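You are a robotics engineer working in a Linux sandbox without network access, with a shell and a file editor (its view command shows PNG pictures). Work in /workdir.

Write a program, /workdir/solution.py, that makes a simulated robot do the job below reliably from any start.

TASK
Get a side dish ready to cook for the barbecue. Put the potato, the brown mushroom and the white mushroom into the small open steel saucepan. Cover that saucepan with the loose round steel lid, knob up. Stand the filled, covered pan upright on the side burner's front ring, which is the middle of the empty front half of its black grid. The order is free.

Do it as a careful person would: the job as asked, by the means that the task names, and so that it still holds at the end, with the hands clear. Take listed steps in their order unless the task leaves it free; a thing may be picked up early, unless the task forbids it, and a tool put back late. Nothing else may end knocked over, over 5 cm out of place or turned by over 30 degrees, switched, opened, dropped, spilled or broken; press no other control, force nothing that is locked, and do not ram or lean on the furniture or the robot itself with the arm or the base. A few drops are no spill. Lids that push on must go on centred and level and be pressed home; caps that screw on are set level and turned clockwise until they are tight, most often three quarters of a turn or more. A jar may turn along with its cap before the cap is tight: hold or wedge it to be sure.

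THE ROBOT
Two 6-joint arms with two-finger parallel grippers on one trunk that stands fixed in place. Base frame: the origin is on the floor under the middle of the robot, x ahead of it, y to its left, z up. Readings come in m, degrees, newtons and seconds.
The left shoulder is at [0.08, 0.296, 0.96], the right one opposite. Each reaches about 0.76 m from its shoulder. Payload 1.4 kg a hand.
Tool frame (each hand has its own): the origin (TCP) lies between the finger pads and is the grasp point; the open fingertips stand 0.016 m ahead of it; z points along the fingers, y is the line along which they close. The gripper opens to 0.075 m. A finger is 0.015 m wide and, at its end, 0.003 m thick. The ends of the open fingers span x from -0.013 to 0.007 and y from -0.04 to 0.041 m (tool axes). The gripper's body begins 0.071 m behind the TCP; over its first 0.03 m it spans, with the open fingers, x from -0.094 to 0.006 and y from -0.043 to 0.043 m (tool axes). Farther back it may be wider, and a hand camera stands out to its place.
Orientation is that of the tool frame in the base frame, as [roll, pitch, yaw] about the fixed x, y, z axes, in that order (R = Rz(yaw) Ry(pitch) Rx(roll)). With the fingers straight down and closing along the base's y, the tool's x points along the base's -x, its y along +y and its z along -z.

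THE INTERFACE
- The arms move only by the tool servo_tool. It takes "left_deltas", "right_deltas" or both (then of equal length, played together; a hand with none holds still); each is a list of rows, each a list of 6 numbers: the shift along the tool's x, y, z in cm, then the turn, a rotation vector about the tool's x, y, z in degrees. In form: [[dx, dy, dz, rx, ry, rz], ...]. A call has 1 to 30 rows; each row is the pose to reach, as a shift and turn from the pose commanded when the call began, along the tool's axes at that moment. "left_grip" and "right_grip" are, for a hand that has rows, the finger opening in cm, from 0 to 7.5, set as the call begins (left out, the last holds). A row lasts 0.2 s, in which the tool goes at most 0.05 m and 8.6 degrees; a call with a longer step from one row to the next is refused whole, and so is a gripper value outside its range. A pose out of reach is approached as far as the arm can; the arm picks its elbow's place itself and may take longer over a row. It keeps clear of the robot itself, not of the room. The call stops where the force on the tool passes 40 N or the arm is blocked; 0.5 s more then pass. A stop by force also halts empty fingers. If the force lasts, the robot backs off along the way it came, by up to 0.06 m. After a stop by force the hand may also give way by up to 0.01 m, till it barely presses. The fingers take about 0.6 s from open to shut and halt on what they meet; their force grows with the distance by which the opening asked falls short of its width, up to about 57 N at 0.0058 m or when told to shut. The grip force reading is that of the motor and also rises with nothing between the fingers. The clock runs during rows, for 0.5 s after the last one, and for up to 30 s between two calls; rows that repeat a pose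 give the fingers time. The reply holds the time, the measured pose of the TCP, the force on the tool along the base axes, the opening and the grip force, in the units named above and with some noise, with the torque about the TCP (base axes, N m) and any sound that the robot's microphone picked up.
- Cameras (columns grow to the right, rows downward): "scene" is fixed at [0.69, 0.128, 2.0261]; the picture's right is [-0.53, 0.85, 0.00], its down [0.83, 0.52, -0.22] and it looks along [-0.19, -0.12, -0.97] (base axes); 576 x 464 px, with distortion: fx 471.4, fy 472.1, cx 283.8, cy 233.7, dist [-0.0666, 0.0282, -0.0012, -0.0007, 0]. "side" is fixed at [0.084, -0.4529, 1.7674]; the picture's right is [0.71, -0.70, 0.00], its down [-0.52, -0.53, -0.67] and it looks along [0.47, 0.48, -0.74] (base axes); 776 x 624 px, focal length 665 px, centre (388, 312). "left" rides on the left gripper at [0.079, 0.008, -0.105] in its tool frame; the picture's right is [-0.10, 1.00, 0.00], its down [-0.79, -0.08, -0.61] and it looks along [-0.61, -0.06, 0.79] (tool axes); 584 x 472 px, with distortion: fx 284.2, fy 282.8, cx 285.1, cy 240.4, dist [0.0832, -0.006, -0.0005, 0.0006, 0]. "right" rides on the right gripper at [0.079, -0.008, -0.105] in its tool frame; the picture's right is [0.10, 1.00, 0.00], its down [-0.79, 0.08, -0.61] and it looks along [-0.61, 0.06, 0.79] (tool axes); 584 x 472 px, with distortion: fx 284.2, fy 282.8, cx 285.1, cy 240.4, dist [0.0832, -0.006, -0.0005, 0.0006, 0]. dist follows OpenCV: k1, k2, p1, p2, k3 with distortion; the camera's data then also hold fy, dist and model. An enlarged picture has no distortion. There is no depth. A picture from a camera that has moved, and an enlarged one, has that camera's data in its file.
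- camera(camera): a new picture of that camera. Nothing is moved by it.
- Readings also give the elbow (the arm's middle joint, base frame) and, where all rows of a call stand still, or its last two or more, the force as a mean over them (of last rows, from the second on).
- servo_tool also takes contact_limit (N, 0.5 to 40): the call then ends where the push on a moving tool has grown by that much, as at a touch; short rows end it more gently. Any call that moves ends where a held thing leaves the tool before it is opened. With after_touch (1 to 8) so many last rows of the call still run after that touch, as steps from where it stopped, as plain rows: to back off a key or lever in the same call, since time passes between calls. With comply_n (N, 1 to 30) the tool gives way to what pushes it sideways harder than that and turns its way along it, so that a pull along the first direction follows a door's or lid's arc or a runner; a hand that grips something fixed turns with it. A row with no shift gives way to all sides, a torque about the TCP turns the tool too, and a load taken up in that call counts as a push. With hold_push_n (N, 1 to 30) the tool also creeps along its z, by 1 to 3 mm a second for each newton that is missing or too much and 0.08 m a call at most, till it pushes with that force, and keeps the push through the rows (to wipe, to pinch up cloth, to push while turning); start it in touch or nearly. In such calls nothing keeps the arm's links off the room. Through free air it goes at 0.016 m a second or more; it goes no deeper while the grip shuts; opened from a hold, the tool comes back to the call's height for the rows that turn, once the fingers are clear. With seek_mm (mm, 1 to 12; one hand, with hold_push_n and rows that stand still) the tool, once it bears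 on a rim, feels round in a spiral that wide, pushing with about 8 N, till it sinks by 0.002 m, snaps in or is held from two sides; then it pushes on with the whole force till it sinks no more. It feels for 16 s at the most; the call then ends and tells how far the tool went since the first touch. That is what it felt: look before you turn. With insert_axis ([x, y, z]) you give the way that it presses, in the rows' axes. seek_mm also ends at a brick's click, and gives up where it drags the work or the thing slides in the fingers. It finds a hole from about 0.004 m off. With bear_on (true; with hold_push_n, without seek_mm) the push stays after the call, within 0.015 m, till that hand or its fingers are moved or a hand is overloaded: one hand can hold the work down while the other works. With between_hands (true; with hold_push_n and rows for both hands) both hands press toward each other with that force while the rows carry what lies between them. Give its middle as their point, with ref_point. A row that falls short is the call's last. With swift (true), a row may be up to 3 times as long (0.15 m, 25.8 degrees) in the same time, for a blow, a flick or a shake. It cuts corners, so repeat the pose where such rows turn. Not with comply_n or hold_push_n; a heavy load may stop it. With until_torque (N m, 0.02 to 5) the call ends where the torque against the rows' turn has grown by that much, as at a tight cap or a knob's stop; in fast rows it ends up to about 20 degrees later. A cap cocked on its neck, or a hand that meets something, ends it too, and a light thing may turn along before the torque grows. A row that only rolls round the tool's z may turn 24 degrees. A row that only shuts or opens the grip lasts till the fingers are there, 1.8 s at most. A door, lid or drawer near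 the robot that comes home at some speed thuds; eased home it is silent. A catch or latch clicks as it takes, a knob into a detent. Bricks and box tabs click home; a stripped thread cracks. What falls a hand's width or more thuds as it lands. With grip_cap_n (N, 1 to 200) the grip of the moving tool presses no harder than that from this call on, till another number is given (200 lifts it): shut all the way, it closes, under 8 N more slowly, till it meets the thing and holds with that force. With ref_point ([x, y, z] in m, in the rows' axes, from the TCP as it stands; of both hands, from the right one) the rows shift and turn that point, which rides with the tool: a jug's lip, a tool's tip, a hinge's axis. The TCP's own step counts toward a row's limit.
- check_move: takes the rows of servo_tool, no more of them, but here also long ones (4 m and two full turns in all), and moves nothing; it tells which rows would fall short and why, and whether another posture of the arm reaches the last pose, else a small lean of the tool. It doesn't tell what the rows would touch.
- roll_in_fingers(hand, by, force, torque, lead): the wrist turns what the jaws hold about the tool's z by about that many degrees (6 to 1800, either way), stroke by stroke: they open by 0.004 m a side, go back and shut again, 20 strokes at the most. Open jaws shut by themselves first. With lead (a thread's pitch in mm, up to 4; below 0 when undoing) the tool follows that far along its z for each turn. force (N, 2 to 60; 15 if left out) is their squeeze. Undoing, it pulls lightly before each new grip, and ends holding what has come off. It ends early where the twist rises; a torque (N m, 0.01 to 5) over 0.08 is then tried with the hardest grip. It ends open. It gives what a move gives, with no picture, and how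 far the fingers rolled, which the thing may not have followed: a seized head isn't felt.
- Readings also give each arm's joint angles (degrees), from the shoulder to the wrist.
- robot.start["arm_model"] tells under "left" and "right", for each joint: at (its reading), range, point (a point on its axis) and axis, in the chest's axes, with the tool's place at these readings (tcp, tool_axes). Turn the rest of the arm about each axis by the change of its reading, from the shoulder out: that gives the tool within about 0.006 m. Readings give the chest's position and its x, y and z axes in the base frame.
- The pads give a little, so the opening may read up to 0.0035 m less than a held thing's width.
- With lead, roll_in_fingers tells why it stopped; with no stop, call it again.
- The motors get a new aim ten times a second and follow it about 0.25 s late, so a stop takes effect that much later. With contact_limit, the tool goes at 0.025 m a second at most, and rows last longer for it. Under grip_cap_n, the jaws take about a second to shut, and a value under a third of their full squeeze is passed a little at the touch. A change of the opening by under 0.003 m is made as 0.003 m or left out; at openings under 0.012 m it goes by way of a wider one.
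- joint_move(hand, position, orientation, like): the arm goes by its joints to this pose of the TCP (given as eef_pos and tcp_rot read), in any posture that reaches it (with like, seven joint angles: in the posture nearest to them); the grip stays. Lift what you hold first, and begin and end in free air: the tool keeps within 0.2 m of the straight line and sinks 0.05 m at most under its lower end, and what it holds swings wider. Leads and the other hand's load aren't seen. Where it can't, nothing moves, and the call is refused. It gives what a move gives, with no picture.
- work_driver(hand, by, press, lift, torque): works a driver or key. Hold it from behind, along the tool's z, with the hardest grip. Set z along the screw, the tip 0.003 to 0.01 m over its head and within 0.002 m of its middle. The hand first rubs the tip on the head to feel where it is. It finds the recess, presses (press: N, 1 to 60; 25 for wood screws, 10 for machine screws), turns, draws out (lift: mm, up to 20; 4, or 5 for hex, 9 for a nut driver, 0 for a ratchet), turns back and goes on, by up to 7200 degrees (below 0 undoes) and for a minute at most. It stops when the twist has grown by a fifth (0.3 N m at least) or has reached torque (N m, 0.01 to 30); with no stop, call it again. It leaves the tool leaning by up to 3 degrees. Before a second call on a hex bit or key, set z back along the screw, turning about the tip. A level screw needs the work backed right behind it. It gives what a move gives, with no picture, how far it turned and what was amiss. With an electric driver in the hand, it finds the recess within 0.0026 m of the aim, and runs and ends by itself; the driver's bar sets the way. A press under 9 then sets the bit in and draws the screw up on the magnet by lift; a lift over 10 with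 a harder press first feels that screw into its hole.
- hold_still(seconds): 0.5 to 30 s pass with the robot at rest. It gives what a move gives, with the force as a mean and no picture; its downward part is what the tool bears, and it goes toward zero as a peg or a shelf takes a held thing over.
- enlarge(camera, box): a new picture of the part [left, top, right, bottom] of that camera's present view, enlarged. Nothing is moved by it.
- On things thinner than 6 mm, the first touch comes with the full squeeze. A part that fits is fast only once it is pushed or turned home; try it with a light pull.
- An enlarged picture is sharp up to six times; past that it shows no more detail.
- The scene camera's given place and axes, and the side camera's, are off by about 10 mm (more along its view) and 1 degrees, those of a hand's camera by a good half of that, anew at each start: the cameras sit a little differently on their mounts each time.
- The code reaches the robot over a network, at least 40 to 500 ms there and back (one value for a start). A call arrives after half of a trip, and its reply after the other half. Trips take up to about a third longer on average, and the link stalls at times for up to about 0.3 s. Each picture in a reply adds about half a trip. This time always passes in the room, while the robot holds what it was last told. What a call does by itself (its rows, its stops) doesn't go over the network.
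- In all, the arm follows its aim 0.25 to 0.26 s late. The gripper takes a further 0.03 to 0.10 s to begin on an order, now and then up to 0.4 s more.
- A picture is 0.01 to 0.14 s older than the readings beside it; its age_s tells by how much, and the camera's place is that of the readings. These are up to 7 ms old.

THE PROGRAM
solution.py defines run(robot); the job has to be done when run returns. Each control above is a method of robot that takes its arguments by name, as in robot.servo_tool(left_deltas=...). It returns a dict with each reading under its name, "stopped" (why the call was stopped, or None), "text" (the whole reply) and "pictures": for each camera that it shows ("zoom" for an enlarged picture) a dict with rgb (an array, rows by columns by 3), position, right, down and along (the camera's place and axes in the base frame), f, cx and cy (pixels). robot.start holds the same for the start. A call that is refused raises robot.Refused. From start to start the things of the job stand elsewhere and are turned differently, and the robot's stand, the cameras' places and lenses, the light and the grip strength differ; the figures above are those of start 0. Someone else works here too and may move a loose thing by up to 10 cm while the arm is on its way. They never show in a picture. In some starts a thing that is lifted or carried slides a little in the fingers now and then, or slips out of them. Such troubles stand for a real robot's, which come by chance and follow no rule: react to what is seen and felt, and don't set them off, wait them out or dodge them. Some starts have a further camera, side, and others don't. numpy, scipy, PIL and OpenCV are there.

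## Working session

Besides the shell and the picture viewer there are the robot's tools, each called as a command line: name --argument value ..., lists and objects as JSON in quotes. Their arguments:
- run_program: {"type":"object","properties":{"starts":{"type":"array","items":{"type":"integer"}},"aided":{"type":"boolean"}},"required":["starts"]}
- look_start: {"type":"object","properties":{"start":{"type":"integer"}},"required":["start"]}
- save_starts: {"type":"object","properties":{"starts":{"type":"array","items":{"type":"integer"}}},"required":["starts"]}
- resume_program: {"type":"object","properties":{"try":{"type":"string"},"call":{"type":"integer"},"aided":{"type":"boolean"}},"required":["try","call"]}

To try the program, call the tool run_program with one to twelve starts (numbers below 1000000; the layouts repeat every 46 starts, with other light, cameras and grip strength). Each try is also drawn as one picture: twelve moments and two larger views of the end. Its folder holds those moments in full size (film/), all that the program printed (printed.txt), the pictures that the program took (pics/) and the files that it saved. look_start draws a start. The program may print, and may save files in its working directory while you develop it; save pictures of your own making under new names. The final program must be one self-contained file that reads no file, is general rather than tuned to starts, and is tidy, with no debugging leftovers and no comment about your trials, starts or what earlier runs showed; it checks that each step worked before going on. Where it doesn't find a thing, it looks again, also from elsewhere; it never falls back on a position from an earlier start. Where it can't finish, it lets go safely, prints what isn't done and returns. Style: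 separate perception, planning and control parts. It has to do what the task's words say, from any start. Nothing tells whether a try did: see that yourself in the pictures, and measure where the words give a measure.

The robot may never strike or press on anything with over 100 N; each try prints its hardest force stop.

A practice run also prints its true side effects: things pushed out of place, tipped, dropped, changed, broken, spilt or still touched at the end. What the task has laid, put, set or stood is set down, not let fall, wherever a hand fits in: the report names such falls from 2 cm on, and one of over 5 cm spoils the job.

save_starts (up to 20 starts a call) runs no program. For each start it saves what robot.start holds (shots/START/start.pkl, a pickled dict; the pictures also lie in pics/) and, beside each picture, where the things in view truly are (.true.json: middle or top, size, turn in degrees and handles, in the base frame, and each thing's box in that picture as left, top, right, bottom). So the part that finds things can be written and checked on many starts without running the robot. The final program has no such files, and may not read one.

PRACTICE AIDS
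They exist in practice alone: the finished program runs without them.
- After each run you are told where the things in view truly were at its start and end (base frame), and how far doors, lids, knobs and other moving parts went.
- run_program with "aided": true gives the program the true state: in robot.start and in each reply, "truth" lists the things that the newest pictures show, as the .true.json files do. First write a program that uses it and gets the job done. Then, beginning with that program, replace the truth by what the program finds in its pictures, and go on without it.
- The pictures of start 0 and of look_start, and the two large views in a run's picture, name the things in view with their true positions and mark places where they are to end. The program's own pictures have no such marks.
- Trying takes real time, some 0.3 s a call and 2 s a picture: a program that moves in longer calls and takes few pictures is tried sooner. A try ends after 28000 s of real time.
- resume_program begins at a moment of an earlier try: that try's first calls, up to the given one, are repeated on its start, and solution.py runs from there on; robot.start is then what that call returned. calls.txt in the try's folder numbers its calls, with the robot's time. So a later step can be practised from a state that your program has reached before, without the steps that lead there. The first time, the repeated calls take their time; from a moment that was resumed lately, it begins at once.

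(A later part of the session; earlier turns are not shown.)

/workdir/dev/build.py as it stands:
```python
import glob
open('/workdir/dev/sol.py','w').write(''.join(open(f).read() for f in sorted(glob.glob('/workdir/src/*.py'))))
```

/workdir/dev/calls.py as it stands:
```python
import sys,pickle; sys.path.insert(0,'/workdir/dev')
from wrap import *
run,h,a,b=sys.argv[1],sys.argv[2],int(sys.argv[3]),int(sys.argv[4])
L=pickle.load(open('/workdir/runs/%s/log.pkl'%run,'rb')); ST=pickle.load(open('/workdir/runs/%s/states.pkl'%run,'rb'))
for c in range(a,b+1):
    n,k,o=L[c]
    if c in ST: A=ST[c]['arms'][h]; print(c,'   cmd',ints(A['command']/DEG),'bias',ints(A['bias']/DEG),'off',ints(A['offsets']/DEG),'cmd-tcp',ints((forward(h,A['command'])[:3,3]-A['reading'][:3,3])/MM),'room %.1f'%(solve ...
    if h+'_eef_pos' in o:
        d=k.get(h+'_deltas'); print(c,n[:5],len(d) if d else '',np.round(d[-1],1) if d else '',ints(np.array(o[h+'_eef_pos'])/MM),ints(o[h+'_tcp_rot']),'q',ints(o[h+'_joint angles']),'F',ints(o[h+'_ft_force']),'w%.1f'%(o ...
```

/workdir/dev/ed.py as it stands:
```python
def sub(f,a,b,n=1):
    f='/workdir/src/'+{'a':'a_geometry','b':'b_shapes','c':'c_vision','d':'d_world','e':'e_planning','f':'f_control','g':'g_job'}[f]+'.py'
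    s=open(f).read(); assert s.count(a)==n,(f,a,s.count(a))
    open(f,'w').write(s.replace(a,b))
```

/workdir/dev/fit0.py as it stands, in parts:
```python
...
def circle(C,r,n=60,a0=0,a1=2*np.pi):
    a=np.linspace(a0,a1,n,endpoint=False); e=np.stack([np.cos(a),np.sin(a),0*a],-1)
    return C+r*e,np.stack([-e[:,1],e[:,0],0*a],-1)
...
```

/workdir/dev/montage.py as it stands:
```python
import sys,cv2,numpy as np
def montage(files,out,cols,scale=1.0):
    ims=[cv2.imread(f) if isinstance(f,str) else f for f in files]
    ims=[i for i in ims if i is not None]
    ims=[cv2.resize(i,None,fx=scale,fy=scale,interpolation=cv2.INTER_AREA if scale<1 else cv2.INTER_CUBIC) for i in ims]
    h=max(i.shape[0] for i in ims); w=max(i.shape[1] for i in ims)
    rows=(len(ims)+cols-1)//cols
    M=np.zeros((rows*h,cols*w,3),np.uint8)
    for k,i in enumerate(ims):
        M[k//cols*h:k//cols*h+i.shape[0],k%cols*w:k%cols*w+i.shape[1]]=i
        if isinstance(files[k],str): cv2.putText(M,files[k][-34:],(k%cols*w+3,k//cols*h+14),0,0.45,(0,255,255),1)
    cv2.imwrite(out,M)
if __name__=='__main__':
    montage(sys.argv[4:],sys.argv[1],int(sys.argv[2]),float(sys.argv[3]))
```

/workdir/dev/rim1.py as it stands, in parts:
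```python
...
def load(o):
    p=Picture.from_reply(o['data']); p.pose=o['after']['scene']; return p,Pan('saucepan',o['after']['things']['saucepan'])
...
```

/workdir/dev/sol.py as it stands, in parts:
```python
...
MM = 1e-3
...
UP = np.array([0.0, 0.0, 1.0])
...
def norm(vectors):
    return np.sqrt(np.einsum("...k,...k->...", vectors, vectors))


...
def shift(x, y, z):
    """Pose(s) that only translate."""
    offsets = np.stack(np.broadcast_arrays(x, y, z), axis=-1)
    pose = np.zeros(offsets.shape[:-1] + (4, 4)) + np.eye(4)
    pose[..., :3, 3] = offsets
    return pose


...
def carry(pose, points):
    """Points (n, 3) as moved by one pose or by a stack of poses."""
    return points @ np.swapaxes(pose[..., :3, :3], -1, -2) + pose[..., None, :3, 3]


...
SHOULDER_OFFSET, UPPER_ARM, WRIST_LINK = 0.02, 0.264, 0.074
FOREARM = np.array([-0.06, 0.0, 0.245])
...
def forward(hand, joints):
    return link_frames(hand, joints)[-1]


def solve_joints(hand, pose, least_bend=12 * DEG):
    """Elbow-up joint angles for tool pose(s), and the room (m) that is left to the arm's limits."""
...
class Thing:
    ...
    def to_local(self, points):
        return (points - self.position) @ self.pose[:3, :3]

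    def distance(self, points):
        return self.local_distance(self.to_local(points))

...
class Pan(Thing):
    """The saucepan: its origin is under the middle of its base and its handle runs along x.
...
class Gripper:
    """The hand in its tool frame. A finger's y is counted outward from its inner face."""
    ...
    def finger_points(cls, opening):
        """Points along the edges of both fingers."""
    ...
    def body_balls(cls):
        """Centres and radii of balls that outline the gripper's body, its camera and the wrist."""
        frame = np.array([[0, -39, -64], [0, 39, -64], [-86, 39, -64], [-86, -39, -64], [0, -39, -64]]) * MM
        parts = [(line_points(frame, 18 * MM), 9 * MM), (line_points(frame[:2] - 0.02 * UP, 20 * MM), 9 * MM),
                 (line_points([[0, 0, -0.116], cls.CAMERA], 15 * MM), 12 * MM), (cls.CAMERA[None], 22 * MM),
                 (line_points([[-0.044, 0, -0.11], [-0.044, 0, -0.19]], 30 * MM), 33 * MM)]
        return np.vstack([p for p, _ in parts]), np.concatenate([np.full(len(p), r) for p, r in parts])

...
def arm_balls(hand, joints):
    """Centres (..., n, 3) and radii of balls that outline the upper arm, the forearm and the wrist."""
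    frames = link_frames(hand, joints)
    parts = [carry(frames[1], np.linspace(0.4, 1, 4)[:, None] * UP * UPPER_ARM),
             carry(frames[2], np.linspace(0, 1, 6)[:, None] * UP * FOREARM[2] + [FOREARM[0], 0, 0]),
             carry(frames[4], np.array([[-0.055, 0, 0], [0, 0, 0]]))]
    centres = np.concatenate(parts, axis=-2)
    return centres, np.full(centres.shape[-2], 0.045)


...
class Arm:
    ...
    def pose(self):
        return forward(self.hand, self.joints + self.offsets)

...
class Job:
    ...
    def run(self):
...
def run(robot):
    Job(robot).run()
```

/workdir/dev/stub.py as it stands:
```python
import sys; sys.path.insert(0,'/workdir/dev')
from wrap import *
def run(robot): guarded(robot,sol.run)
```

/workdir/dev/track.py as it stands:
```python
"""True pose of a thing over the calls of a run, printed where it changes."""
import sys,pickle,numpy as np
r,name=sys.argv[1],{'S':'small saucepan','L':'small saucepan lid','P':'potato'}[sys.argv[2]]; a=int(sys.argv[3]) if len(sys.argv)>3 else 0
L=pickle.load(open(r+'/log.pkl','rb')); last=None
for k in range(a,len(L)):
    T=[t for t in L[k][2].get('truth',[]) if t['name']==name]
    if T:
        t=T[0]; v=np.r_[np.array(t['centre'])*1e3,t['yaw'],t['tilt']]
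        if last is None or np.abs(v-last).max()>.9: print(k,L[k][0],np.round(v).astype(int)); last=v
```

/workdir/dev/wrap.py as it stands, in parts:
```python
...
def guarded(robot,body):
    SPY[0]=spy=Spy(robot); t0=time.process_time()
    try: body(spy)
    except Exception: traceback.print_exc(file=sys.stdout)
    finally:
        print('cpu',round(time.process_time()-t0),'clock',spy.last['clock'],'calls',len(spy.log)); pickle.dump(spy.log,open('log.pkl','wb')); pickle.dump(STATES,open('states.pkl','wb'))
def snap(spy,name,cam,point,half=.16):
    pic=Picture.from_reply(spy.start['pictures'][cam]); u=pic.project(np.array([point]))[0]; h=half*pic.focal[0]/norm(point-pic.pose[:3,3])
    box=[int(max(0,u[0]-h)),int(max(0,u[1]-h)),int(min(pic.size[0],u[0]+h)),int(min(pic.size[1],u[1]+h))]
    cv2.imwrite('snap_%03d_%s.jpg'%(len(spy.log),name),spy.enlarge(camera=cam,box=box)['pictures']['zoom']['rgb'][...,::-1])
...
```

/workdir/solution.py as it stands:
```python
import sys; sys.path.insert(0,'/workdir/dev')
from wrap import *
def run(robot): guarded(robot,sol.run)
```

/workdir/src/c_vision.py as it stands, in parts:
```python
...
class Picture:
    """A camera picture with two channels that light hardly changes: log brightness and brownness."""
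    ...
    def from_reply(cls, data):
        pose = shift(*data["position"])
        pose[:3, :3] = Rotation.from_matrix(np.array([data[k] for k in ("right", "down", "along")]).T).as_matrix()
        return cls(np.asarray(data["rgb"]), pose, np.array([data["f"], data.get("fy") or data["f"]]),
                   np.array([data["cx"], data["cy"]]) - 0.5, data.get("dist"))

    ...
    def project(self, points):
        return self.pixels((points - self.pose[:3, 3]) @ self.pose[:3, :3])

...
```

```bash
cd /workdir && python3 dev/track.py runs/074_start145 S 90 | head -8; python3 dev/calls.py 074_start145 right 100 116; python3 - <<'EOF'
import pickle
L=pickle.load(open('runs/074_start145/log.pkl','rb')); last=None
for k in range(90,170):
    T=[(t['centre'],t['tilt']) for t in L[k][2].get('truth',[]) if t['name']=='mushroom']
    if T and T!=last: print(k,L[k][0],T); last=T
EOF
echo; python3 dev/track.py runs/074_start144 L 245 | head -5; python3 dev/calls.py 074_start144 left 252 256
```

```text
90 joint_move [ 406  -49  986 -167    0]
106 servo_tool [ 408  -49  985 -168    1]
107 servo_tool [ 409  -48  986 -168    0]
110 servo_tool [ 409  -49  986 -168    0]
111 servo_tool [ 411  -49  986 -168    0]
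112 servo_tool [ 411  -48  986 -169    0]
115 servo_tool [ 411  -50  986 -169    0]
121 servo_tool [ 411  -51  986 -170    0]
100    cmd 54,45,52,44,-40,48 bias 0,0,0,0,0,0 off 0,0,1,3,-1,3 cmd-tcp 2,-1,-4 room 28.9
101    cmd 54,45,52,44,-40,48 bias 0,0,0,0,0,0 off 0,0,0,3,-1,3 cmd-tcp 2,-1,-4 room 28.9
102 servo 7 [-0.5 -0.5  3.3  1.2  0.6 -0.5] 490,109,974 168,52,165 q 51,49,0,46,45,128,46 F -6,-7,-2 w70.1 0.0 
103    cmd 51,50,46,45,-38,46 bias 0,0,0,0,0,0 off 0,0,0,3,-1,3 cmd-tcp 2,0,-5 room 20.0
104 servo 7 [-0.4 -0.2  3.1  0.7  0.6 -0.7] 516,110,961 169,52,166 q 49,57,0,36,47,127,44 F -4,-5,-2 w70.1 0.0 
105 servo 3 [ 0.2 -0.2  0.2  0.1  0.4 -0.8] 516,111,957 170,51,168 q 49,57,0,37,46,126,43 F -7,-7,-1 w70.1 0.0 
106 servo 3 [-0.1 -0.3  0.   0.7  0.   0.2] 516,109,959 171,51,168 q 49,58,0,34,49,126,43 F -8,-8,-2 w70.1 0.2 
107 servo 3 [-0.  -0.1  0.2  0.2 -0.3  0.3] 519,111,956 170,52,168 q 49,57,0,36,47,127,43 F 4,7,3 w70.1 0.0 
108    cmd 48,58,36,48,-37,43 bias -1,1,0,0,0,0 off 0,0,1,3,-1,3 cmd-tcp 3,-11,-7 room 9.8
109 servo 3 [-0.2 -0.2 -0.1  0.3 -0.   0.1] 519,110,956 170,52,167 q 49,57,0,37,46,127,43 F -6,-4,-2 w69.8 0.2 
110 servo 3 [-0.2 -0.2 -0.1  0.4  0.2 -0. ] 518,107,960 170,51,167 q 49,57,0,35,48,127,44 F -10,-12,-4 w70.1 0.1 
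111 servo 3 [-0.1  0.   0.2 -0.1 -0.3 -0.1] 520,107,960 170,51,167 q 48,57,0,34,48,127,43 F 6,14,4 w69.8 0.0 
112 servo 1 [ 0.  0.  0. -0.  0.  0.] 522,102,954 172,51,168 q 48,58,0,36,48,127,43 F 2,4,1 w55.7 0.0 
113 servo 1 [ 0.  0.  0. -0.  0.  0.] 522,100,956 172,51,168 q 48,57,0,35,49,127,43 F -4,-5,-1 w51.8 0.0 
114 servo 1 [ 0.  0.  0. -0.  0.  0.] 524,99,955 172,51,167 q 48,58,0,35,48,127,43 F 4,6,2 w49.0 0.1 
115 servo 1 [ 0.  0.  0. -0.  0.  0.] 522,99,962 172,51,167 q 48,58,0,34,50,127,43 F -7,-6,-2 w56.0 0.0 
116 servo 1 [ 0.  0.  0. -0.  0.  0.] 522,98,952 173,51,168 q 48,58,0,35,49,127,43 F 2,3,1 w50.9 0.1 
90 joint_move [([0.498, -0.065, 0.944], 45), ([0.531, 0.1, 0.942], 0)]
104 servo_tool [([0.499, -0.065, 0.944], 45), ([0.531, 0.1, 0.942], 0)]
105 servo_tool [([0.499, -0.066, 0.944], 45), ([0.531, 0.1, 0.942], 0)]
106 servo_tool [([0.501, -0.066, 0.944], 45), ([0.531, 0.1, 0.942], 0)]
107 servo_tool [([0.502, -0.066, 0.944], 45), ([0.531, 0.1, 0.942], 0)]
110 servo_tool [([0.502, -0.067, 0.944], 44), ([0.531, 0.1, 0.942], 0)]
111 servo_tool [([0.503, -0.067, 0.944], 45), ([0.531, 0.1, 0.942], 0)]
112 servo_tool [([0.503, -0.067, 0.944], 45), ([0.531, 0.097, 0.942], 1)]
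113 servo_tool [([0.503, -0.067, 0.944], 45), ([0.528, 0.094, 0.943], 8)]
114 servo_tool [([0.503, -0.067, 0.944], 45), ([0.529, 0.092, 0.943], 7)]
115 servo_tool [([0.503, -0.069, 0.945], 45), ([0.51, 0.098, 0.942], 56)]
116 servo_tool [([0.503, -0.069, 0.944], 45), ([0.467, 0.113, 0.943], 160)]
117 servo_tool [([0.503, -0.069, 0.944], 45), ([0.463, 0.113, 0.941], 168)]
121 servo_tool [([0.503, -0.071, 0.944], 45), ([0.463, 0.113, 0.941], 168)]
163 servo_tool [([0.501, -0.078, 0.944], 45), ([0.463, 0.113, 0.941], 168)]

245 camera [ 523   48  939 -167    0]
252 servo_tool [ 523   49  940 -167    0]
254 servo_tool [498  -3 939 179   0]
276 servo_tool [497  -4 940 179   0]
278 servo_tool [ 569  112 1065 -179    1]
252 servo 1 [-0.  0.  0.  0.  0.  0.] 520,43,952 -173,51,-135 q 40,47,0,52,63,139,73 F -2,1,0 w26.9 54.6 
253    cmd -40,47,52,63,49,-73 bias 0,0,0,0,0,0 off 0,0,1,4,3,0 cmd-tcp 1,1,-3 room 28.0
254 servo 20 [-15.    1.8 -18.   29.7  -6.2  19.7] 483,-28,1082 -169,55,-158 q 48,38,0,43,60,133,48 F -1,2,-2 w0.0 38.6 stopped in row 11 (left hand): the held thing left
255 joint   486,-28,1092 -166,56,-155 q 47,37,0,42,60,134,48 F -5,7,-5 w0.0 38.2 
256 hold_   486,-30,1089 -166,56,-155 q 48,37,0,43,59,134,48 F 3,-4,3 w0.0 38.3 
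```

```bash
cd /workdir && cat > dev/gap.py <<'EOF'
"""Which part of the hand is nearest to the pan, by the estimate, at the looks of a run."""
import sys,pickle; sys.path.insert(0,'/workdir/dev')
from sol import *
r,h,a,b=sys.argv[1],sys.argv[2],int(sys.argv[3]),int(sys.argv[4]); ST=pickle.load(open('runs/%s/states.pkl'%r,'rb'))
for k in sorted(ST):
    if a<=k<=b:
        S=ST[k]; A=S['arms'][h]; q=A['joints']+A['offsets']; P=forward(h,q); pan=Pan('saucepan',S['things']['saucepan'])
        c,rad=Gripper.body_balls(); d=pan.distance(carry(P,c))-rad; ac,ar=arm_balls(h,q); e=pan.distance(ac)-ar; f=Gripper.finger_points(round(A['opening'],3)); g=pan.distance(carry(P,f))
        print(k,'body %.1f at'%(d.min()/MM),(c[d.argmin()]/MM).round(),'in pan frame',(pan.to_local(carry(P,c))[d.argmin()]/MM).round(),'arm %.1f #%d'%(e.min()/MM,e.argmin()),'finger %.1f'%(g.min()/MM),(f[g.argmin()]/MM).round())
EOF
python3 dev/gap.py 074_start145 right 99 110; python3 dev/gap.py 074_start145 right 176 190; cd runs/074_start145; ls film pics | tr '\n' ' ' | cut -c1-900; python3 ../../dev/montage.py /tmp/v.png 3 1 look_101.jpg look_103.jpg look_108.jpg
```

```text
100 body 39.6 at [-17. -39. -64.] in pan frame [  45. -105.  110.] arm 70.3 #3 finger 13.7 [-32. -45. -15.]
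101 body 42.6 at [-17. -39. -64.] in pan frame [  46. -108.  111.] arm 70.6 #3 finger 16.9 [-32. -45. -15.]
103 body 20.4 at [-17. -39. -64.] in pan frame [ 20. -98.  96.] arm 45.7 #3 finger 5.1 [-42. -49. -24.]
108 body 10.7 at [-35. -39. -64.] in pan frame [-19. -89.  93.] arm 9.2 #3 finger 7.1 [  6. -58. -46.]
177 body 57.5 at [-17. -39. -64.] in pan frame [  79. -103.  119.] arm 83.9 #9 finger 40.3 [-32. -46. -15.]
178 body 60.0 at [-17. -39. -64.] in pan frame [  77. -103.  125.] arm 86.4 #9 finger 43.3 [-22. -43.  -5.]
181 body 48.8 at [-35. -39. -64.] in pan frame [  55. -108.  116.] arm 98.0 #7 finger 33.1 [-42. -50. -24.]
186 body 43.6 at [-35. -39. -64.] in pan frame [  35. -118.   98.] arm 66.4 #3 finger 32.8 [-65. -56. -41.]
film: 00_0s.png 01_21s.png 02_68s.png 03_98s.png 04_128s.png 05_190s.png 06_247s.png 07_343s.png 08_432s.png 09_513s.png 10_653s.png 11_668s.png  pics: 000_left.json 000_left.png 000_right.json 000_right.png 000_scene.json 000_scene.png 000_side.json 000_side.png 004_left.json 004_left.png 009_right.json 009_right.png 010_scene.json 010_scene.png 011_zoom.json 011_zoom.png 012_left.json 012_left.png 014_right.json 014_right.png 019_right.json 019_right.png 020_zoom.json 020_zoom.png 024_right.json 024_right.png 025_zoom.json 025_zoom.png 029_right.json 029_right.png 031_right.json 031_right.png 035_right.json 035_right.png 038_right.json 038_right.png 039_zoom.json 039_zoom.png 044_right.json 044_right.png 049_right.json 049_right.png 051_right.json 051_right.png 054_right.json 054_right.png 060_scene.json 060_scene.png 061_zoom.json 061_zoom.png 066_left.json 066_left.png 067_zoom.json 
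```

View /tmp/v.png

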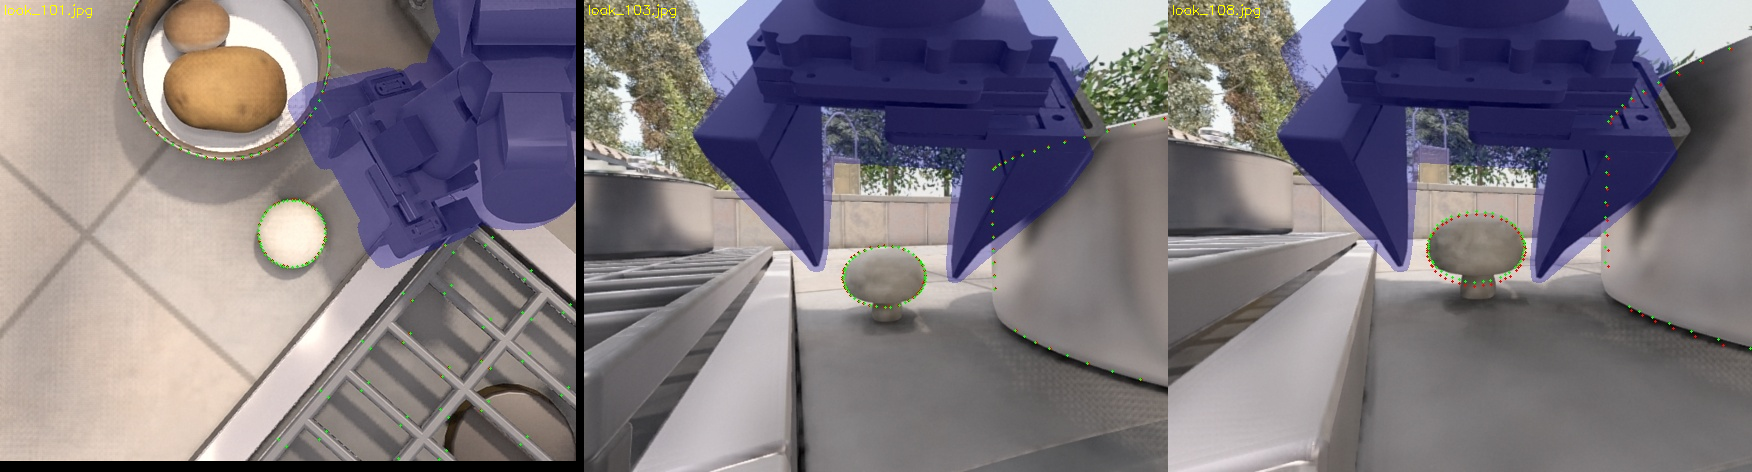

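```bash
cd /workdir && cat > dev/t_x.py <<'EOF'
import sys; sys.path.insert(0,'/workdir/dev')
from wrap import *
def body(robot):
    for cam in ('side','scene'):
        snap(robot,cam+'a',cam,np.array([.28,-.08,1.06]),.16); snap(robot,cam+'b',cam,np.array([.47,.05,1.0]),.14)
def run(robot):
    robot.start['pictures']=pickle.load(open('/workdir/runs/074_start145/log.pkl','rb'))[0][2]['pictures']; guarded(robot,body)
EOF
cp dev/t_x.py solution.py
```

```text
(no output)
```

resume_program --try "074_start145" --call 111 --aided true

```text
start 145: the program ran to its end; ended at 251 s after 4 calls; force stops 0; side effects: saucepan is still touched; picture: runs/075_start145/film.png
truly, at the start (base frame, m): mushroom middle [0.453, 0.082, 0.942], turned -45.0 degrees; small saucepan middle [0.406, -0.049, 0.986], turned -167.0 degrees; mushroom middle [0.531, 0.1, 0.942], turned -45.0 degrees; potato middle [0.521, -0.169, 0.946], turned -45.0 degrees; small saucepan lid middle [0.672, -0.32, 0.939], turned -179.0 degrees; front ring top [0.493, 0.333, 0.948], turned -77.0 degrees; side burner igniter button middle [0.319, 0.318, 0.828], slid to -0.0 (shut 0.0, open 0.005); front ring knob middle [0.292, 0.375, 0.761], turned to 0.0 degrees (shut 0.0, open 180.0); rear ring knob middle [0.32, 0.254, 0.766], turned to 0.0 degrees (shut 0.0, open 180.0); right igniter button middle [0.098, 0.738, 0.822], slid to -0.0 (shut 0.0, open 0.005); pan support middle [0.661, 0.382, 0.911], turned -77.0 degrees
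truly, at the end (base frame, m): mushroom middle [0.503, -0.067, 0.944], turned -58.0 degrees; small saucepan middle [0.411, -0.049, 0.986], turned -168.0 degrees; mushroom middle [0.531, 0.1, 0.942], turned -45.0 degrees; potato middle [0.514, -0.017, 0.95], turned -32.0 degrees; small saucepan lid middle [0.672, -0.32, 0.939], turned -179.0 degrees; front ring top [0.493, 0.333, 0.948], turned -77.0 degrees; side burner igniter button middle [0.319, 0.318, 0.828], slid to -0.0 (shut 0.0, open 0.005); pan support middle [0.661, 0.382, 0.911], turned -77.0 degrees; rear ring knob middle [0.32, 0.254, 0.766], turned to 0.0 degrees (shut 0.0, open 180.0); front ring knob middle [0.292, 0.375, 0.761], turned to 0.0 degrees (shut 0.0, open 180.0); side burner drip tray middle [0.498, 0.344, 0.65], slid to 0.0 (shut 0.0, open 0.36); medium saucepan lid middle [0.775, 0.398, 1.058], turned 123.0 degrees; medium saucepan middle [0.726, 0.474, 1.016], turned 123.0 degrees
truly, parts that move: side burner igniter button slides from 0 (shut) to 5 (open) mm: -0 at the start, -0 to -0 on the way, -0 at the end; front ring knob turns from 0 (shut) to 180 (open) degrees: 0 at the start, 0 to 0 on the way, 0 at the end; rear ring knob turns from 0 (shut) to 180 (open) degrees: 0 at the start, 0 to 0 on the way, 0 at the end; right igniter button slides from 0 (shut) to 5 (open) mm: -0 at the start, -0 to -0 on the way, -0 at the end; side burner drip tray slides from 0 (shut) to 360 (open) mm: 0 at the start, 0 to 0 on the way, 0 at the end
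cpu 0 clock 249.8 calls 5
```

```bash
cd /workdir && python3 - <<'EOF'
import sys,pickle; sys.path.insert(0,'dev')
from wrap import *
L=pickle.load(open('runs/075_start145/log.pkl','rb')); ST=pickle.load(open('runs/074_start145/states.pkl','rb')); S=ST[108]; A=S['arms']['right']
o=L[1][2]; P=shift(*o['right_eef_pos']); P[:3,:3]=Rotation.from_euler('xyz',o['right_tcp_rot'],degrees=True).as_matrix(); q=solve_joints('right',P)[0]+A['offsets']; ims=[]
print(o['right_elbow'],arm_balls('right',q)[0][3])
for k in (1,3,2):
    p=Picture.from_reply(L[k][2]['pictures']['zoom']); im=p.rgb[...,::-1].copy()
    if k==3: p.pose=S['scene']
    for c,r in zip(*arm_balls('right',q)):
        u=p.project(c[None])[0]; cv2.circle(im,tuple(int(v) for v in u),int(r*p.focal[0]/norm(c-p.pose[:3,3])),(0,255,0),1)
    ims.append(cv2.resize(im,(640,513)))
cv2.imwrite('/tmp/v.png',np.hstack(ims))
EOF
```

```text
Traceback (most recent call last):
  File "<stdin>", line 4, in <module>
KeyError: 'right_eef_pos'
```

View /tmp/v.png

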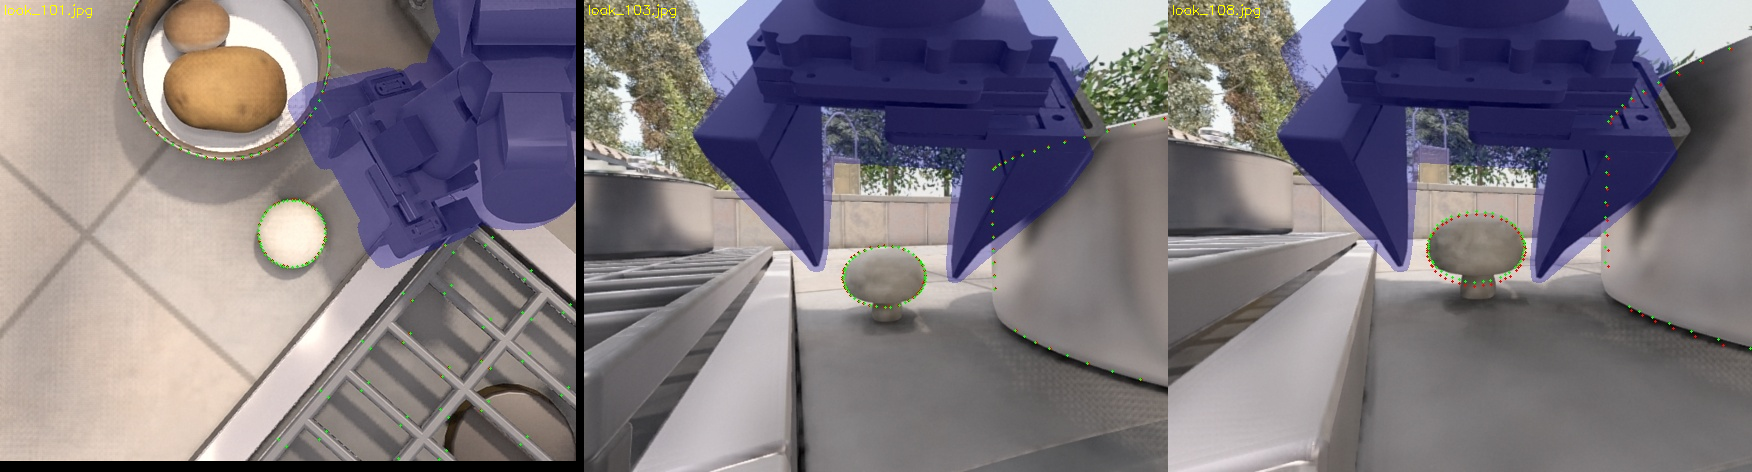

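```bash
cd /workdir && python3 - <<'EOF'
import sys,pickle; sys.path.insert(0,'dev')
from wrap import *
L=pickle.load(open('runs/075_start145/log.pkl','rb')); ST=pickle.load(open('runs/074_start145/states.pkl','rb')); S=ST[108]; A=S['arms']['right']
o=L[0][2]; P=shift(*o['right_eef_pos']); P[:3,:3]=Rotation.from_euler('xyz',o['right_tcp_rot'],degrees=True).as_matrix(); q=solve_joints('right',P)[0]+A['offsets']; ims=[]
print(o['right_elbow'],arm_balls('right',q)[0][3])
for k in (1,3,2):
    p=Picture.from_reply(L[k][2]['pictures']['zoom']); im=p.rgb[...,::-1].copy()
    if k==3: p.pose=S['scene']
    for c,r in zip(*arm_balls('right',q)):
        u=p.project(c[None])[0]; cv2.circle(im,tuple(int(v) for v in u),int(r*p.focal[0]/norm(c-p.pose[:3,3])),(0,255,0),1)
    ims.append(cv2.resize(im,(640,513)))
cv2.imwrite('/tmp/v.png',np.hstack(ims))
EOF
```

```text
[0.2211, -0.118, 1.102] [ 0.22 -0.12  1.1 ]
```

View /tmp/v.png

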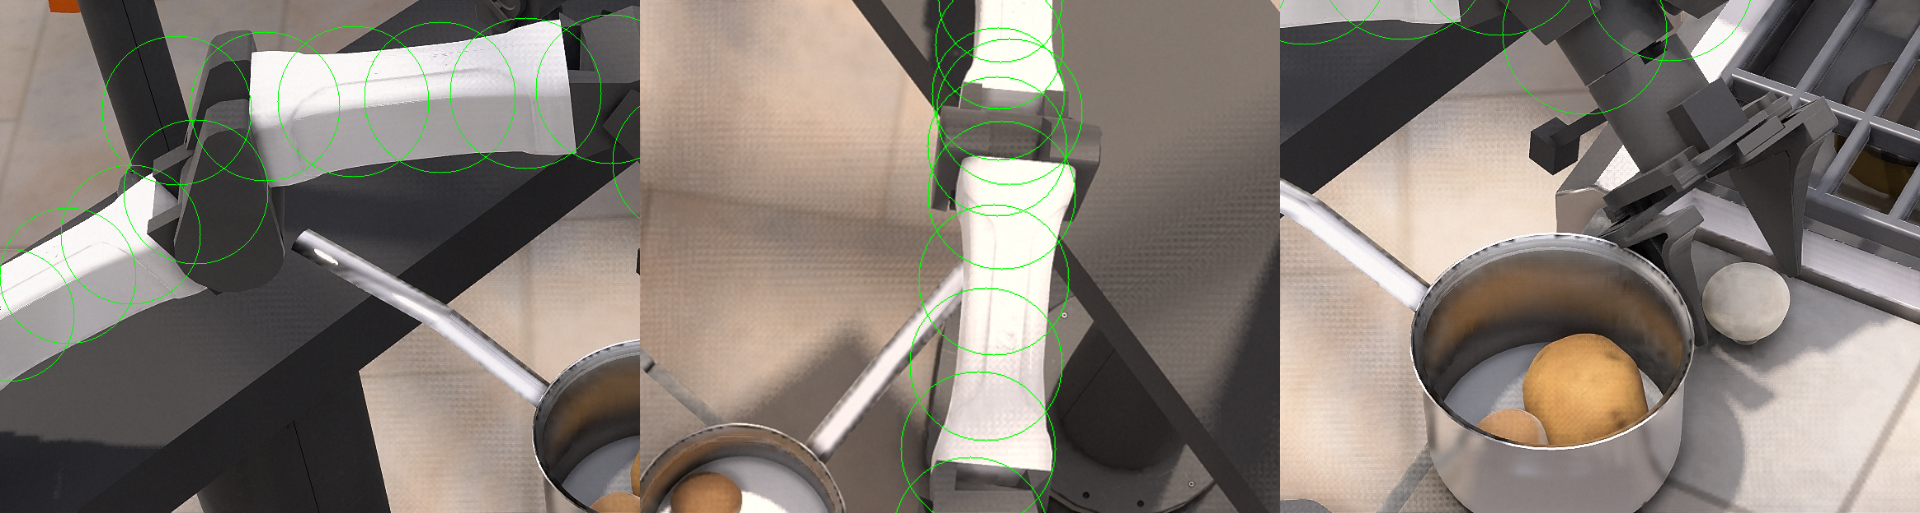

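```bash
cd /workdir && PYTHONPATH=dev python3 - <<'EOF'
from ed import sub
sub('b','''             carry(frames[4], np.array([[-0.055, 0, 0], [0, 0, 0]]))]
    centres = np.concatenate(parts, axis=-2)
    return centres, np.full(centres.shape[-2], 0.045)''','''             carry(frames[4], np.array([[-0.055, 0, 0], [0, 0, 0]])),
             carry(frames[2], np.array([[0], [0.15], [0.35]]) * FOREARM)]
    return np.concatenate(parts, axis=-2), np.r_[np.full(11, 45), 57, 54, 49] * MM''')
sub('b','np.linspace(0.4, 1, 4)[:, None] * UP * UPPER_ARM','np.linspace(0.4, 0.8, 3)[:, None] * UP * UPPER_ARM')
sub('b','"""Centres (..., n, 3) and radii of balls that outline the upper arm, the forearm and the wrist."""','"""Centres (..., n, 3) and radii of balls that outline the upper arm, the forearm, the wrist and the elbow."""')
EOF
python3 dev/build.py; python3 dev/gap.py 074_start145 right 99 110; cat > dev/gaps.py <<'EOF'
"""Least modelled gap between arm and pan in logged runs, with the pan's true drift."""
import sys,pickle; sys.path.insert(0,'/workdir/dev')
from sol import *
for r in sys.argv[1:]:
    try: L=pickle.load(open(r+'/log.pkl','rb')); ST=pickle.load(open(r+'/states.pkl','rb'))
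    except Exception: continue
    best={}
    for k in sorted(ST):
        S=ST[k]
        if S['things']['saucepan'] is None or any(A['load']=='saucepan' for A in S['arms'].values()): continue
        for h,A in S['arms'].items():
            ac,ar=arm_balls(h,A['joints']+A['offsets']); e=Pan('saucepan',S['things']['saucepan']).distance(ac)-ar
            if e.min()<best.get(h,(.02,))[0]: best[h]=(e.min(),k,e.argmin())
    moves=[]; last=None
    for k,(n,a,o) in enumerate(L):
        T=[t for t in o.get('truth',[]) if t['name']=='small saucepan']
        if T:
            c=np.array(T[0]['centre'])
            if c[2]>.9875 and last is not None and k>60: break
            if last is not None and norm(c-last)>.0025: moves.append('%d:%d'%(k,norm(c-last)/MM)); last=c
            if last is None: last=c
    print(r[5:].replace('start',''),{h:(round(v[0]/MM),v[1],int(v[2])) for h,v in best.items()},*moves)
EOF
python3 dev/gaps.py runs/074_* runs/070_* runs/069_*
```

```text
100 body 39.6 at [-17. -39. -64.] in pan frame [  45. -105.  110.] arm 48.9 #12 finger 13.7 [-32. -45. -15.]
101 body 42.6 at [-17. -39. -64.] in pan frame [  46. -108.  111.] arm 49.2 #12 finger 16.9 [-32. -45. -15.]
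103 body 20.4 at [-17. -39. -64.] in pan frame [ 20. -98.  96.] arm 27.8 #12 finger 5.1 [-42. -49. -24.]
108 body 10.7 at [-35. -39. -64.] in pan frame [-19. -89.  93.] arm -2.8 #11 finger 7.1 [  6. -58. -46.]
074_100 {'right': (10, 137, 12)}
074_138 {}
074_141 {}
074_142 {}
074_143 {'right': (17, 116, 13)}
074_144 {}
074_145 {'right': (-3, 108, 11)} 107:3 115:2 163:6
074_147 {'right': (-7, 140, 12)} 116:3 119:4 123:3
074_148 {}
074_6 {}
074_61 {'right': (-6, 123, 12)}
074_74 {}
070_100 {}
070_111 {}
070_116 {}
070_120 {}
070_47 {}
070_6 {}
070_77 {}
070_78 {} 211:3
070_79 {}
070_80 {} 91:2 92:2
070_81 {}
070_94 {}
069_58 {}
069_67 {}
069_70 {'right': (16, 132, 12)}
069_8 {'right': (9, 132, 12)}
```

```bash
cd /workdir && awk '$1>=283 && $1<=325' runs/074_start141/dbg.txt | grep -v -E "way |cand" | cut -c1-150; python3 dev/calls.py 074_start141 right 285 300; python3 dev/track.py runs/074_start141 L 283 | head -20
```

```text
283   fingers (0, 200.0) -> 0.027
284   look r L80/41(0,0,0) 
284   replan 1.9
286   look r S86/11(3,1,8) L76/41(0,0,1) 
287   look s G79/115(0,0,0) S67/93(0,0,0) 
287   replan 2.1
291   settle -1,2,7,0,-1,0 -> 1,0,-1,0,0,0
292   look r S81/12(0,0,1) L72/40(0,0,0) 
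293   look s G78/115(0,0,0) S69/93(0,0,0) 
293   replan 2.3
296 Trouble: the right hand has met something.
296 RECOVER
299   look s G90/128(0,0,0) S75/104(1,-1,0) L95/39(2,1,1) 
300   look s G79/115(0,0,0) S60/93(-1,1,0) 
300 SURVEY est  pan 593,376,948 y-167 | L 49,-373,16 | P 2,7,29 | B 40,-22,48 | W 2,-50,50 | ring 4,-1,-1
300 SURVEY true pan 598,372,948 y-168 | M 36,-13,24 top57 t48 | M -15,-38,25 top65 t55 | P -4,19,30 top57 t0 | L 43,-374,39 top65 t5 | ring 1,-4,0
302   look r S88/17(0,0,-1) L69/40(-1,0,0) 
303   look s G79/115(0,0,0) S66/92(0,0,0) 
303   replan 2.5
306   settle 0,2,-7,0,0,0 -> 0,0,1,0,0,0
307   look r S93/17(0,0,0) L71/41(0,0,0) 
308   look s G78/115(0,0,0) S66/93(0,0,0) 
308   replan 2.7
309   settle 0,1,-2,0,0,0 -> 0,1,-2,0,0,0
310   look r S81/18(0,0,1) L79/40(0,0,0) 
311   look s G79/115(0,0,0) S69/93(0,0,0) 
311   replan 2.9
312   settle 1,0,0,0,1,0 -> 1,0,0,0,1,0
313   look r S77/19(0,1,1) L78/41(0,1,0) 
314   look s G79/115(0,0,0) S68/93(0,0,0) 
314   replan 3.3
315   settle -1,-1,1,0,0,0 -> -1,-1,1,0,0,0
316   look r S81/18(0,0,-1) L77/41(0,0,0) 
317   look s G79/115(0,0,0) S69/93(0,0,0) 
317   settle -1,-1,0,0,0,0 -> -1,-1,0,0,0,0
317 LETGO L fall -0
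318 REACH  1.1029]
319   fingers (np.float64(0.0464),) -> 0.0461
324   look s G90/127(0,0,0) S74/104(1,0,0) L79/86(-3,-2,0) 
325   look s G79/115(0,0,0) S68/93(-1,0,0) 
325 SURVEY est  pan 593,376,948 y-166 | L 37,-348,-28 | P 3,7,29 | B 41,-23,48 | W 3,-50,50 | ring 4,-1,-1
325 SURVEY true pan 598,372,948 y-168 | M 36,-13,24 top57 t48 | M -15,-38,25 top65 t55 | P -4,19,30 top57 t0 | L 32,-350,-9 top11 t0 | ring 1,-4,0
325 PLAN l L OnPan 0
325   row -7,52,0 -3,1 [ 0.91 -0.04  0.01 -5.9   0.    0.01]
285 servo 20 [ -3.1  22.9  -7.  -18.3  -5.9 -13.3] 641,-8,995 -178,55,-152 q 27,52,0,41,32,91,-1 F -2,-2,-1 w27.0 50.9 
286    cmd 27,52,39,31,-1,-1 bias 0,0,0,0,0,0 off 0,-1,1,-1,0,1 cmd-tcp 4,5,14 room 12.5
287    cmd 27,52,39,31,-1,-1 bias 0,0,0,0,0,0 off 0,-1,1,-1,0,1 cmd-tcp 4,5,14 room 12.5
288 servo 4 [-0.5  0.  -0.1 -0.1 -2.   0.1] 642,-7,988 -179,56,-152 q 27,52,0,43,29,90,-1 F -2,-2,-4 w27.0 51.0 
289 servo 3 [-0.5  0.2 -0.3 -0.1 -0.7 -0.1] 642,-6,990 -178,56,-152 q 27,52,0,44,28,90,-1 F 9,4,0 w27.0 51.2 
290 servo 3 [-0.3  0.1 -0.3 -0.1 -0.3 -0. ] 641,-4,991 -178,56,-151 q 27,52,0,44,28,90,-1 F 0,-1,-4 w27.0 50.6 
291 servo 3 [-0.2 -0.1 -0.2  0.1 -0.2  0.1] 640,-5,996 -178,57,-152 q 27,50,0,45,27,90,-1 F 3,2,-2 w27.0 51.0 
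292    cmd 27,49,44,26,0,-1 bias 0,-2,1,-1,0,0 off 0,-1,1,-1,0,1 cmd-tcp 4,3,31 room 18.0
293    cmd 27,49,44,26,0,-1 bias 0,-2,1,-1,0,0 off 0,-1,1,-1,0,1 cmd-tcp 4,3,31 room 18.0
294 servo 6 [ 1.6  0.1  1.1 -0.1  0.6  0.1] 640,-3,987 -178,57,-151 q 27,50,0,48,24,90,-1 F 7,4,1 w27.0 51.4 
295 servo 3 [ 0.7 -0.1  0.6  0.   1.   0.1] 640,-3,987 -178,57,-151 q 27,50,0,48,25,90,-1 F -11,-6,-4 w27.0 50.7 
296 servo 4 [-0.6 -0.  -0.5  0.1 -0.7 -0.2] 641,-3,988 -178,57,-151 q 27,50,0,48,25,90,-1 F 4,2,-1 w27.0 51.0 
297 hold_   641,-3,988 -178,57,-151 q 27,50,0,48,25,90,-1 F 2,1,-1 w27.0 51.3 
298 servo 3 [-0.7 -0.1 -0.4  0.   0.2  0.2] 641,-4,999 -178,58,-151 q 27,50,0,45,27,90,-1 F -8,-4,-4 w27.0 51.0 
299    cmd 27,50,43,26,0,-1 bias 0,0,0,0,0,0 off 0,-1,1,-1,0,1 cmd-tcp 5,2,16 room 17.0
300    cmd 27,50,43,26,0,-1 bias 0,0,0,0,0,0 off 0,0,1,-1,0,1 cmd-tcp 5,2,16 room 17.0
283 servo_tool [ 699 -232  939  179    0]
285 servo_tool [ 641   -8  983 -159    2]
288 servo_tool [ 642   -7  976 -159    3]
289 servo_tool [ 642   -5  977 -159    3]
290 servo_tool [ 641   -4  979 -159    3]
291 servo_tool [ 640   -4  984 -159    4]
294 servo_tool [ 640   -3  975 -158    4]
295 servo_tool [ 640   -3  976 -158    4]
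296 servo_tool [ 641   -2  977 -158    4]
298 servo_tool [ 641   -2  987 -158    5]
301 servo_tool [ 631   14  991 -159    5]
304 servo_tool [ 632   15  990 -159    5]
305 servo_tool [ 631   18  987 -159    6]
306 servo_tool [ 631   18  983 -159    6]
309 servo_tool [ 633   19  964 -159    4]
312 servo_tool [ 632   22  949 -159    3]
315 servo_tool [ 633   24  943 -159    0]
318 servo_tool [ 630   22  939 -159    0]
344 servo_tool [ 631   23  939 -159    0]
346 servo_tool [ 597  376 1088 -160    1]
```

```bash
cd /workdir && cat > dev/jumps.py <<'EOF'
"""Things that jumped while no hand was near them."""
import sys,pickle,numpy as np
for r in sys.argv[1:]:
    try: L=pickle.load(open(r+'/log.pkl','rb'))
    except Exception: continue
    last={}; hands=[]; prev=None
    for k,(n,a,o) in enumerate(L):
        if 'left_eef_pos' in o: prev=hands; hands=[np.array(o[h+'_eef_pos']) for h in('left','right')]
        now={}
        for t in o.get('truth',[]):
            if t['name'] in('mushroom','potato','small saucepan','small saucepan lid'): now.setdefault(t['name'],[]).append(np.array(t['centre']))
        for name,cs in now.items():
            old=last.get(name)
            if old is not None and len(old)<=len(cs):
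                for c in old:
                    d=min(np.linalg.norm(c-x) for x in cs)
                    if d>.012 and min(np.linalg.norm(c-h) for h in hands+(prev or []))>.075 and c[2]<.99 and not(name!='small saucepan lid' and 'small saucepan' in now and abs(now['small saucepan'][0][2]-.986)>.002): print(r[5:],k,name,c,'%.0f'%(d*1e3))
            if old is None or len(old)<=len(cs): last[name]=cs
EOF
python3 dev/jumps.py runs/0[3-7]*/ | head -40
```

```text
055_start19/ 151 mushroom [ 0.601 -0.022  0.969] 13
057_start58/ 36 small saucepan [ 0.409 -0.048  0.986] 23
057_start67/ 149 small saucepan lid [ 0.76  -0.251  0.939] 58
057_start67/ 246 small saucepan lid [0.438 0.358 0.961] 1165
057_start67/ 379 mushroom [0.583 0.113 0.979] 37
057_start67/ 379 mushroom [0.547 0.101 0.961] 31
057_start67/ 379 potato [0.526 0.157 0.968] 31
062_start67/ 51 mushroom [0.513 0.052 0.958] 13
062_start67/ 57 mushroom [0.513 0.054 0.958] 13
070_start6/ 127 mushroom [0.484 0.014 0.964] 29
074_start144/ 145 mushroom [0.473 0.006 0.957] 18
```

```bash
cd /workdir && python3 dev/jumps.py runs/0[0-2]*/ | head; grep -l "not where it was" runs/*/printed.txt | tr '\n' ' '; echo; ls runs | sed 's/.*start//' | sort -n | uniq | tr '\n' ' '; grep -h -i -E "someone|moved by|slip" runs/*/printed.txt runs/*/calls.txt | sort | uniq -c | sort -rn | head
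```

```text
013_start6/ 186 mushroom [ 0.471 -0.062  0.966] 15
runs/012_start2/printed.txt runs/013_start1/printed.txt runs/013_start13/printed.txt runs/057_start58/printed.txt runs/057_start61/printed.txt runs/057_start67/printed.txt runs/070_start116/printed.txt 
0 1 2 3 4 5 6 7 8 9 10 11 13 14 15 19 22 23 25 26 32 34 35 47 58 61 62 63 64 66 67 70 73 74 75 76 77 78 79 80 81 94 100 111 116 120 138 141 142 143 144 145 147 148       1 177 Trouble: the white mushroom has slipped out.
```

```bash
cd /workdir && cat > dev/jumps.py <<'EOF'
"""Things that moved on the counter before a hand had closed on them."""
import sys,pickle,numpy as np
for r in sys.argv[1:]:
    try: L=pickle.load(open(r+'/log.pkl','rb'))
    except Exception: continue
    first={}
    for t in L[0][2].get('truth',[]):
        if t['name'] in('mushroom','potato','small saucepan','small saucepan lid'): first[len(first)]=(t['name'],np.array(t['centre']))
    closed=[]
    for k,(n,a,o) in enumerate(L):
        for h in('left','right'):
            if h+'_eef_pos' in o and (o[h+'_grip_force']>1.2): closed.append(np.array(o[h+'_eef_pos']))
        for i,(name,c) in list(first.items()):
            cs=[np.array(t['centre']) for t in o.get('truth',[]) if t['name']==name]
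            if len(cs)<1+(name=='mushroom'): continue
            d=min(np.linalg.norm(c-x) for x in cs)
            if d>.012:
                if not any(np.linalg.norm(c-p)<.06 for p in closed[-6:]): print(r[5:],k,name,c,'%.0f'%(d*1e3),min(cs,key=lambda x:np.linalg.norm(c-x)))
                del first[i]
EOF
python3 dev/jumps.py runs/*/ | head -30
```

```text
008_start0/ 101 mushroom [0.488 0.047 0.942] 140 [0.611 0.114 0.943]
008_start0/ 101 mushroom [0.566 0.065 0.942] 67 [0.611 0.114 0.943]
009_start0/ 3 potato [ 0.553 -0.05   0.95 ] 12 [ 0.542 -0.055  0.953]
009_start0/ 5 small saucepan lid [ 0.544 -0.06   1.027] 14 [ 0.531 -0.063  1.03 ]
010_start0/ 24 potato [ 0.547 -0.057  0.95 ] 367 [0.558 0.301 1.031]
010_start0/ 24 small saucepan lid [ 0.528 -0.067  1.026] 378 [0.547 0.302 1.107]
013_start1/ 205 small saucepan [ 0.453 -0.022  0.986] 328 [0.656 0.214 1.089]
015_start23/ 24 small saucepan lid [ 0.805 -0.349  0.939] 40 [ 0.765 -0.344  0.939]
050_start1/ 3 mushroom [ 0.5   -0.097  0.944] 72 [ 0.536 -0.058  0.993]
050_start1/ 3 mushroom [ 0.495 -0.05   0.944] 61 [ 0.497 -0.013  0.992]
050_start1/ 3 potato [ 0.547 -0.064  0.95 ] 72 [ 0.556 -0.003  0.988]
050_start1/ 3 small saucepan lid [ 0.527 -0.068  1.026] 72 [ 0.545 -0.011  1.067]
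051_start1/ 6 potato [ 0.547 -0.064  0.95 ] 47 [ 0.549 -0.053  0.996]
051_start1/ 6 small saucepan lid [ 0.527 -0.068  1.026] 46 [ 0.532 -0.061  1.071]
052_start1/ 4 potato [ 0.547 -0.064  0.95 ] 49 [ 0.545 -0.053  0.998]
052_start1/ 4 small saucepan lid [ 0.527 -0.068  1.026] 47 [ 0.528 -0.06   1.072]
053_start1/ 27 mushroom [ 0.5   -0.097  0.944] 350 [0.742 0.145 1.016]
053_start1/ 27 small saucepan [ 0.453 -0.021  0.986] 302 [0.662 0.185 1.058]
053_start1/ 27 mushroom [ 0.495 -0.05   0.944] 323 [0.742 0.145 1.016]
053_start1/ 27 potato [ 0.547 -0.064  0.95 ] 347 [0.763 0.198 1.023]
053_start1/ 27 small saucepan lid [ 0.527 -0.068  1.026] 345 [0.751 0.184 1.098]
057_start58/ 36 small saucepan [ 0.406 -0.049  0.986] 26 [ 0.432 -0.047  0.986]
057_start58/ 106 mushroom [0.453 0.082 0.942] 133 [0.55  0.172 0.949]
057_start58/ 106 mushroom [0.531 0.1   0.942] 75 [0.55  0.172 0.949]
057_start61/ 143 small saucepan lid [ 0.66  -0.44   0.939] 56 [ 0.709 -0.467  0.939]
057_start67/ 149 small saucepan lid [ 0.76  -0.251  0.939] 58 [ 0.812 -0.277  0.939]
058_start67/ 5 mushroom [0.529 0.042 0.958] 13 [0.518 0.045 0.951]
058_start67/ 7 mushroom [0.552 0.003 0.945] 38 [0.577 0.03  0.953]
058_start67/ 7 potato [0.582 0.054 0.951] 35 [0.6   0.084 0.956]
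058_start67/ 7 small saucepan lid [0.567 0.04  1.026] 42 [0.597 0.069 1.032]
```

```bash
cd /workdir && cp dev/stub.py solution.py
```

```text
(no output)
```

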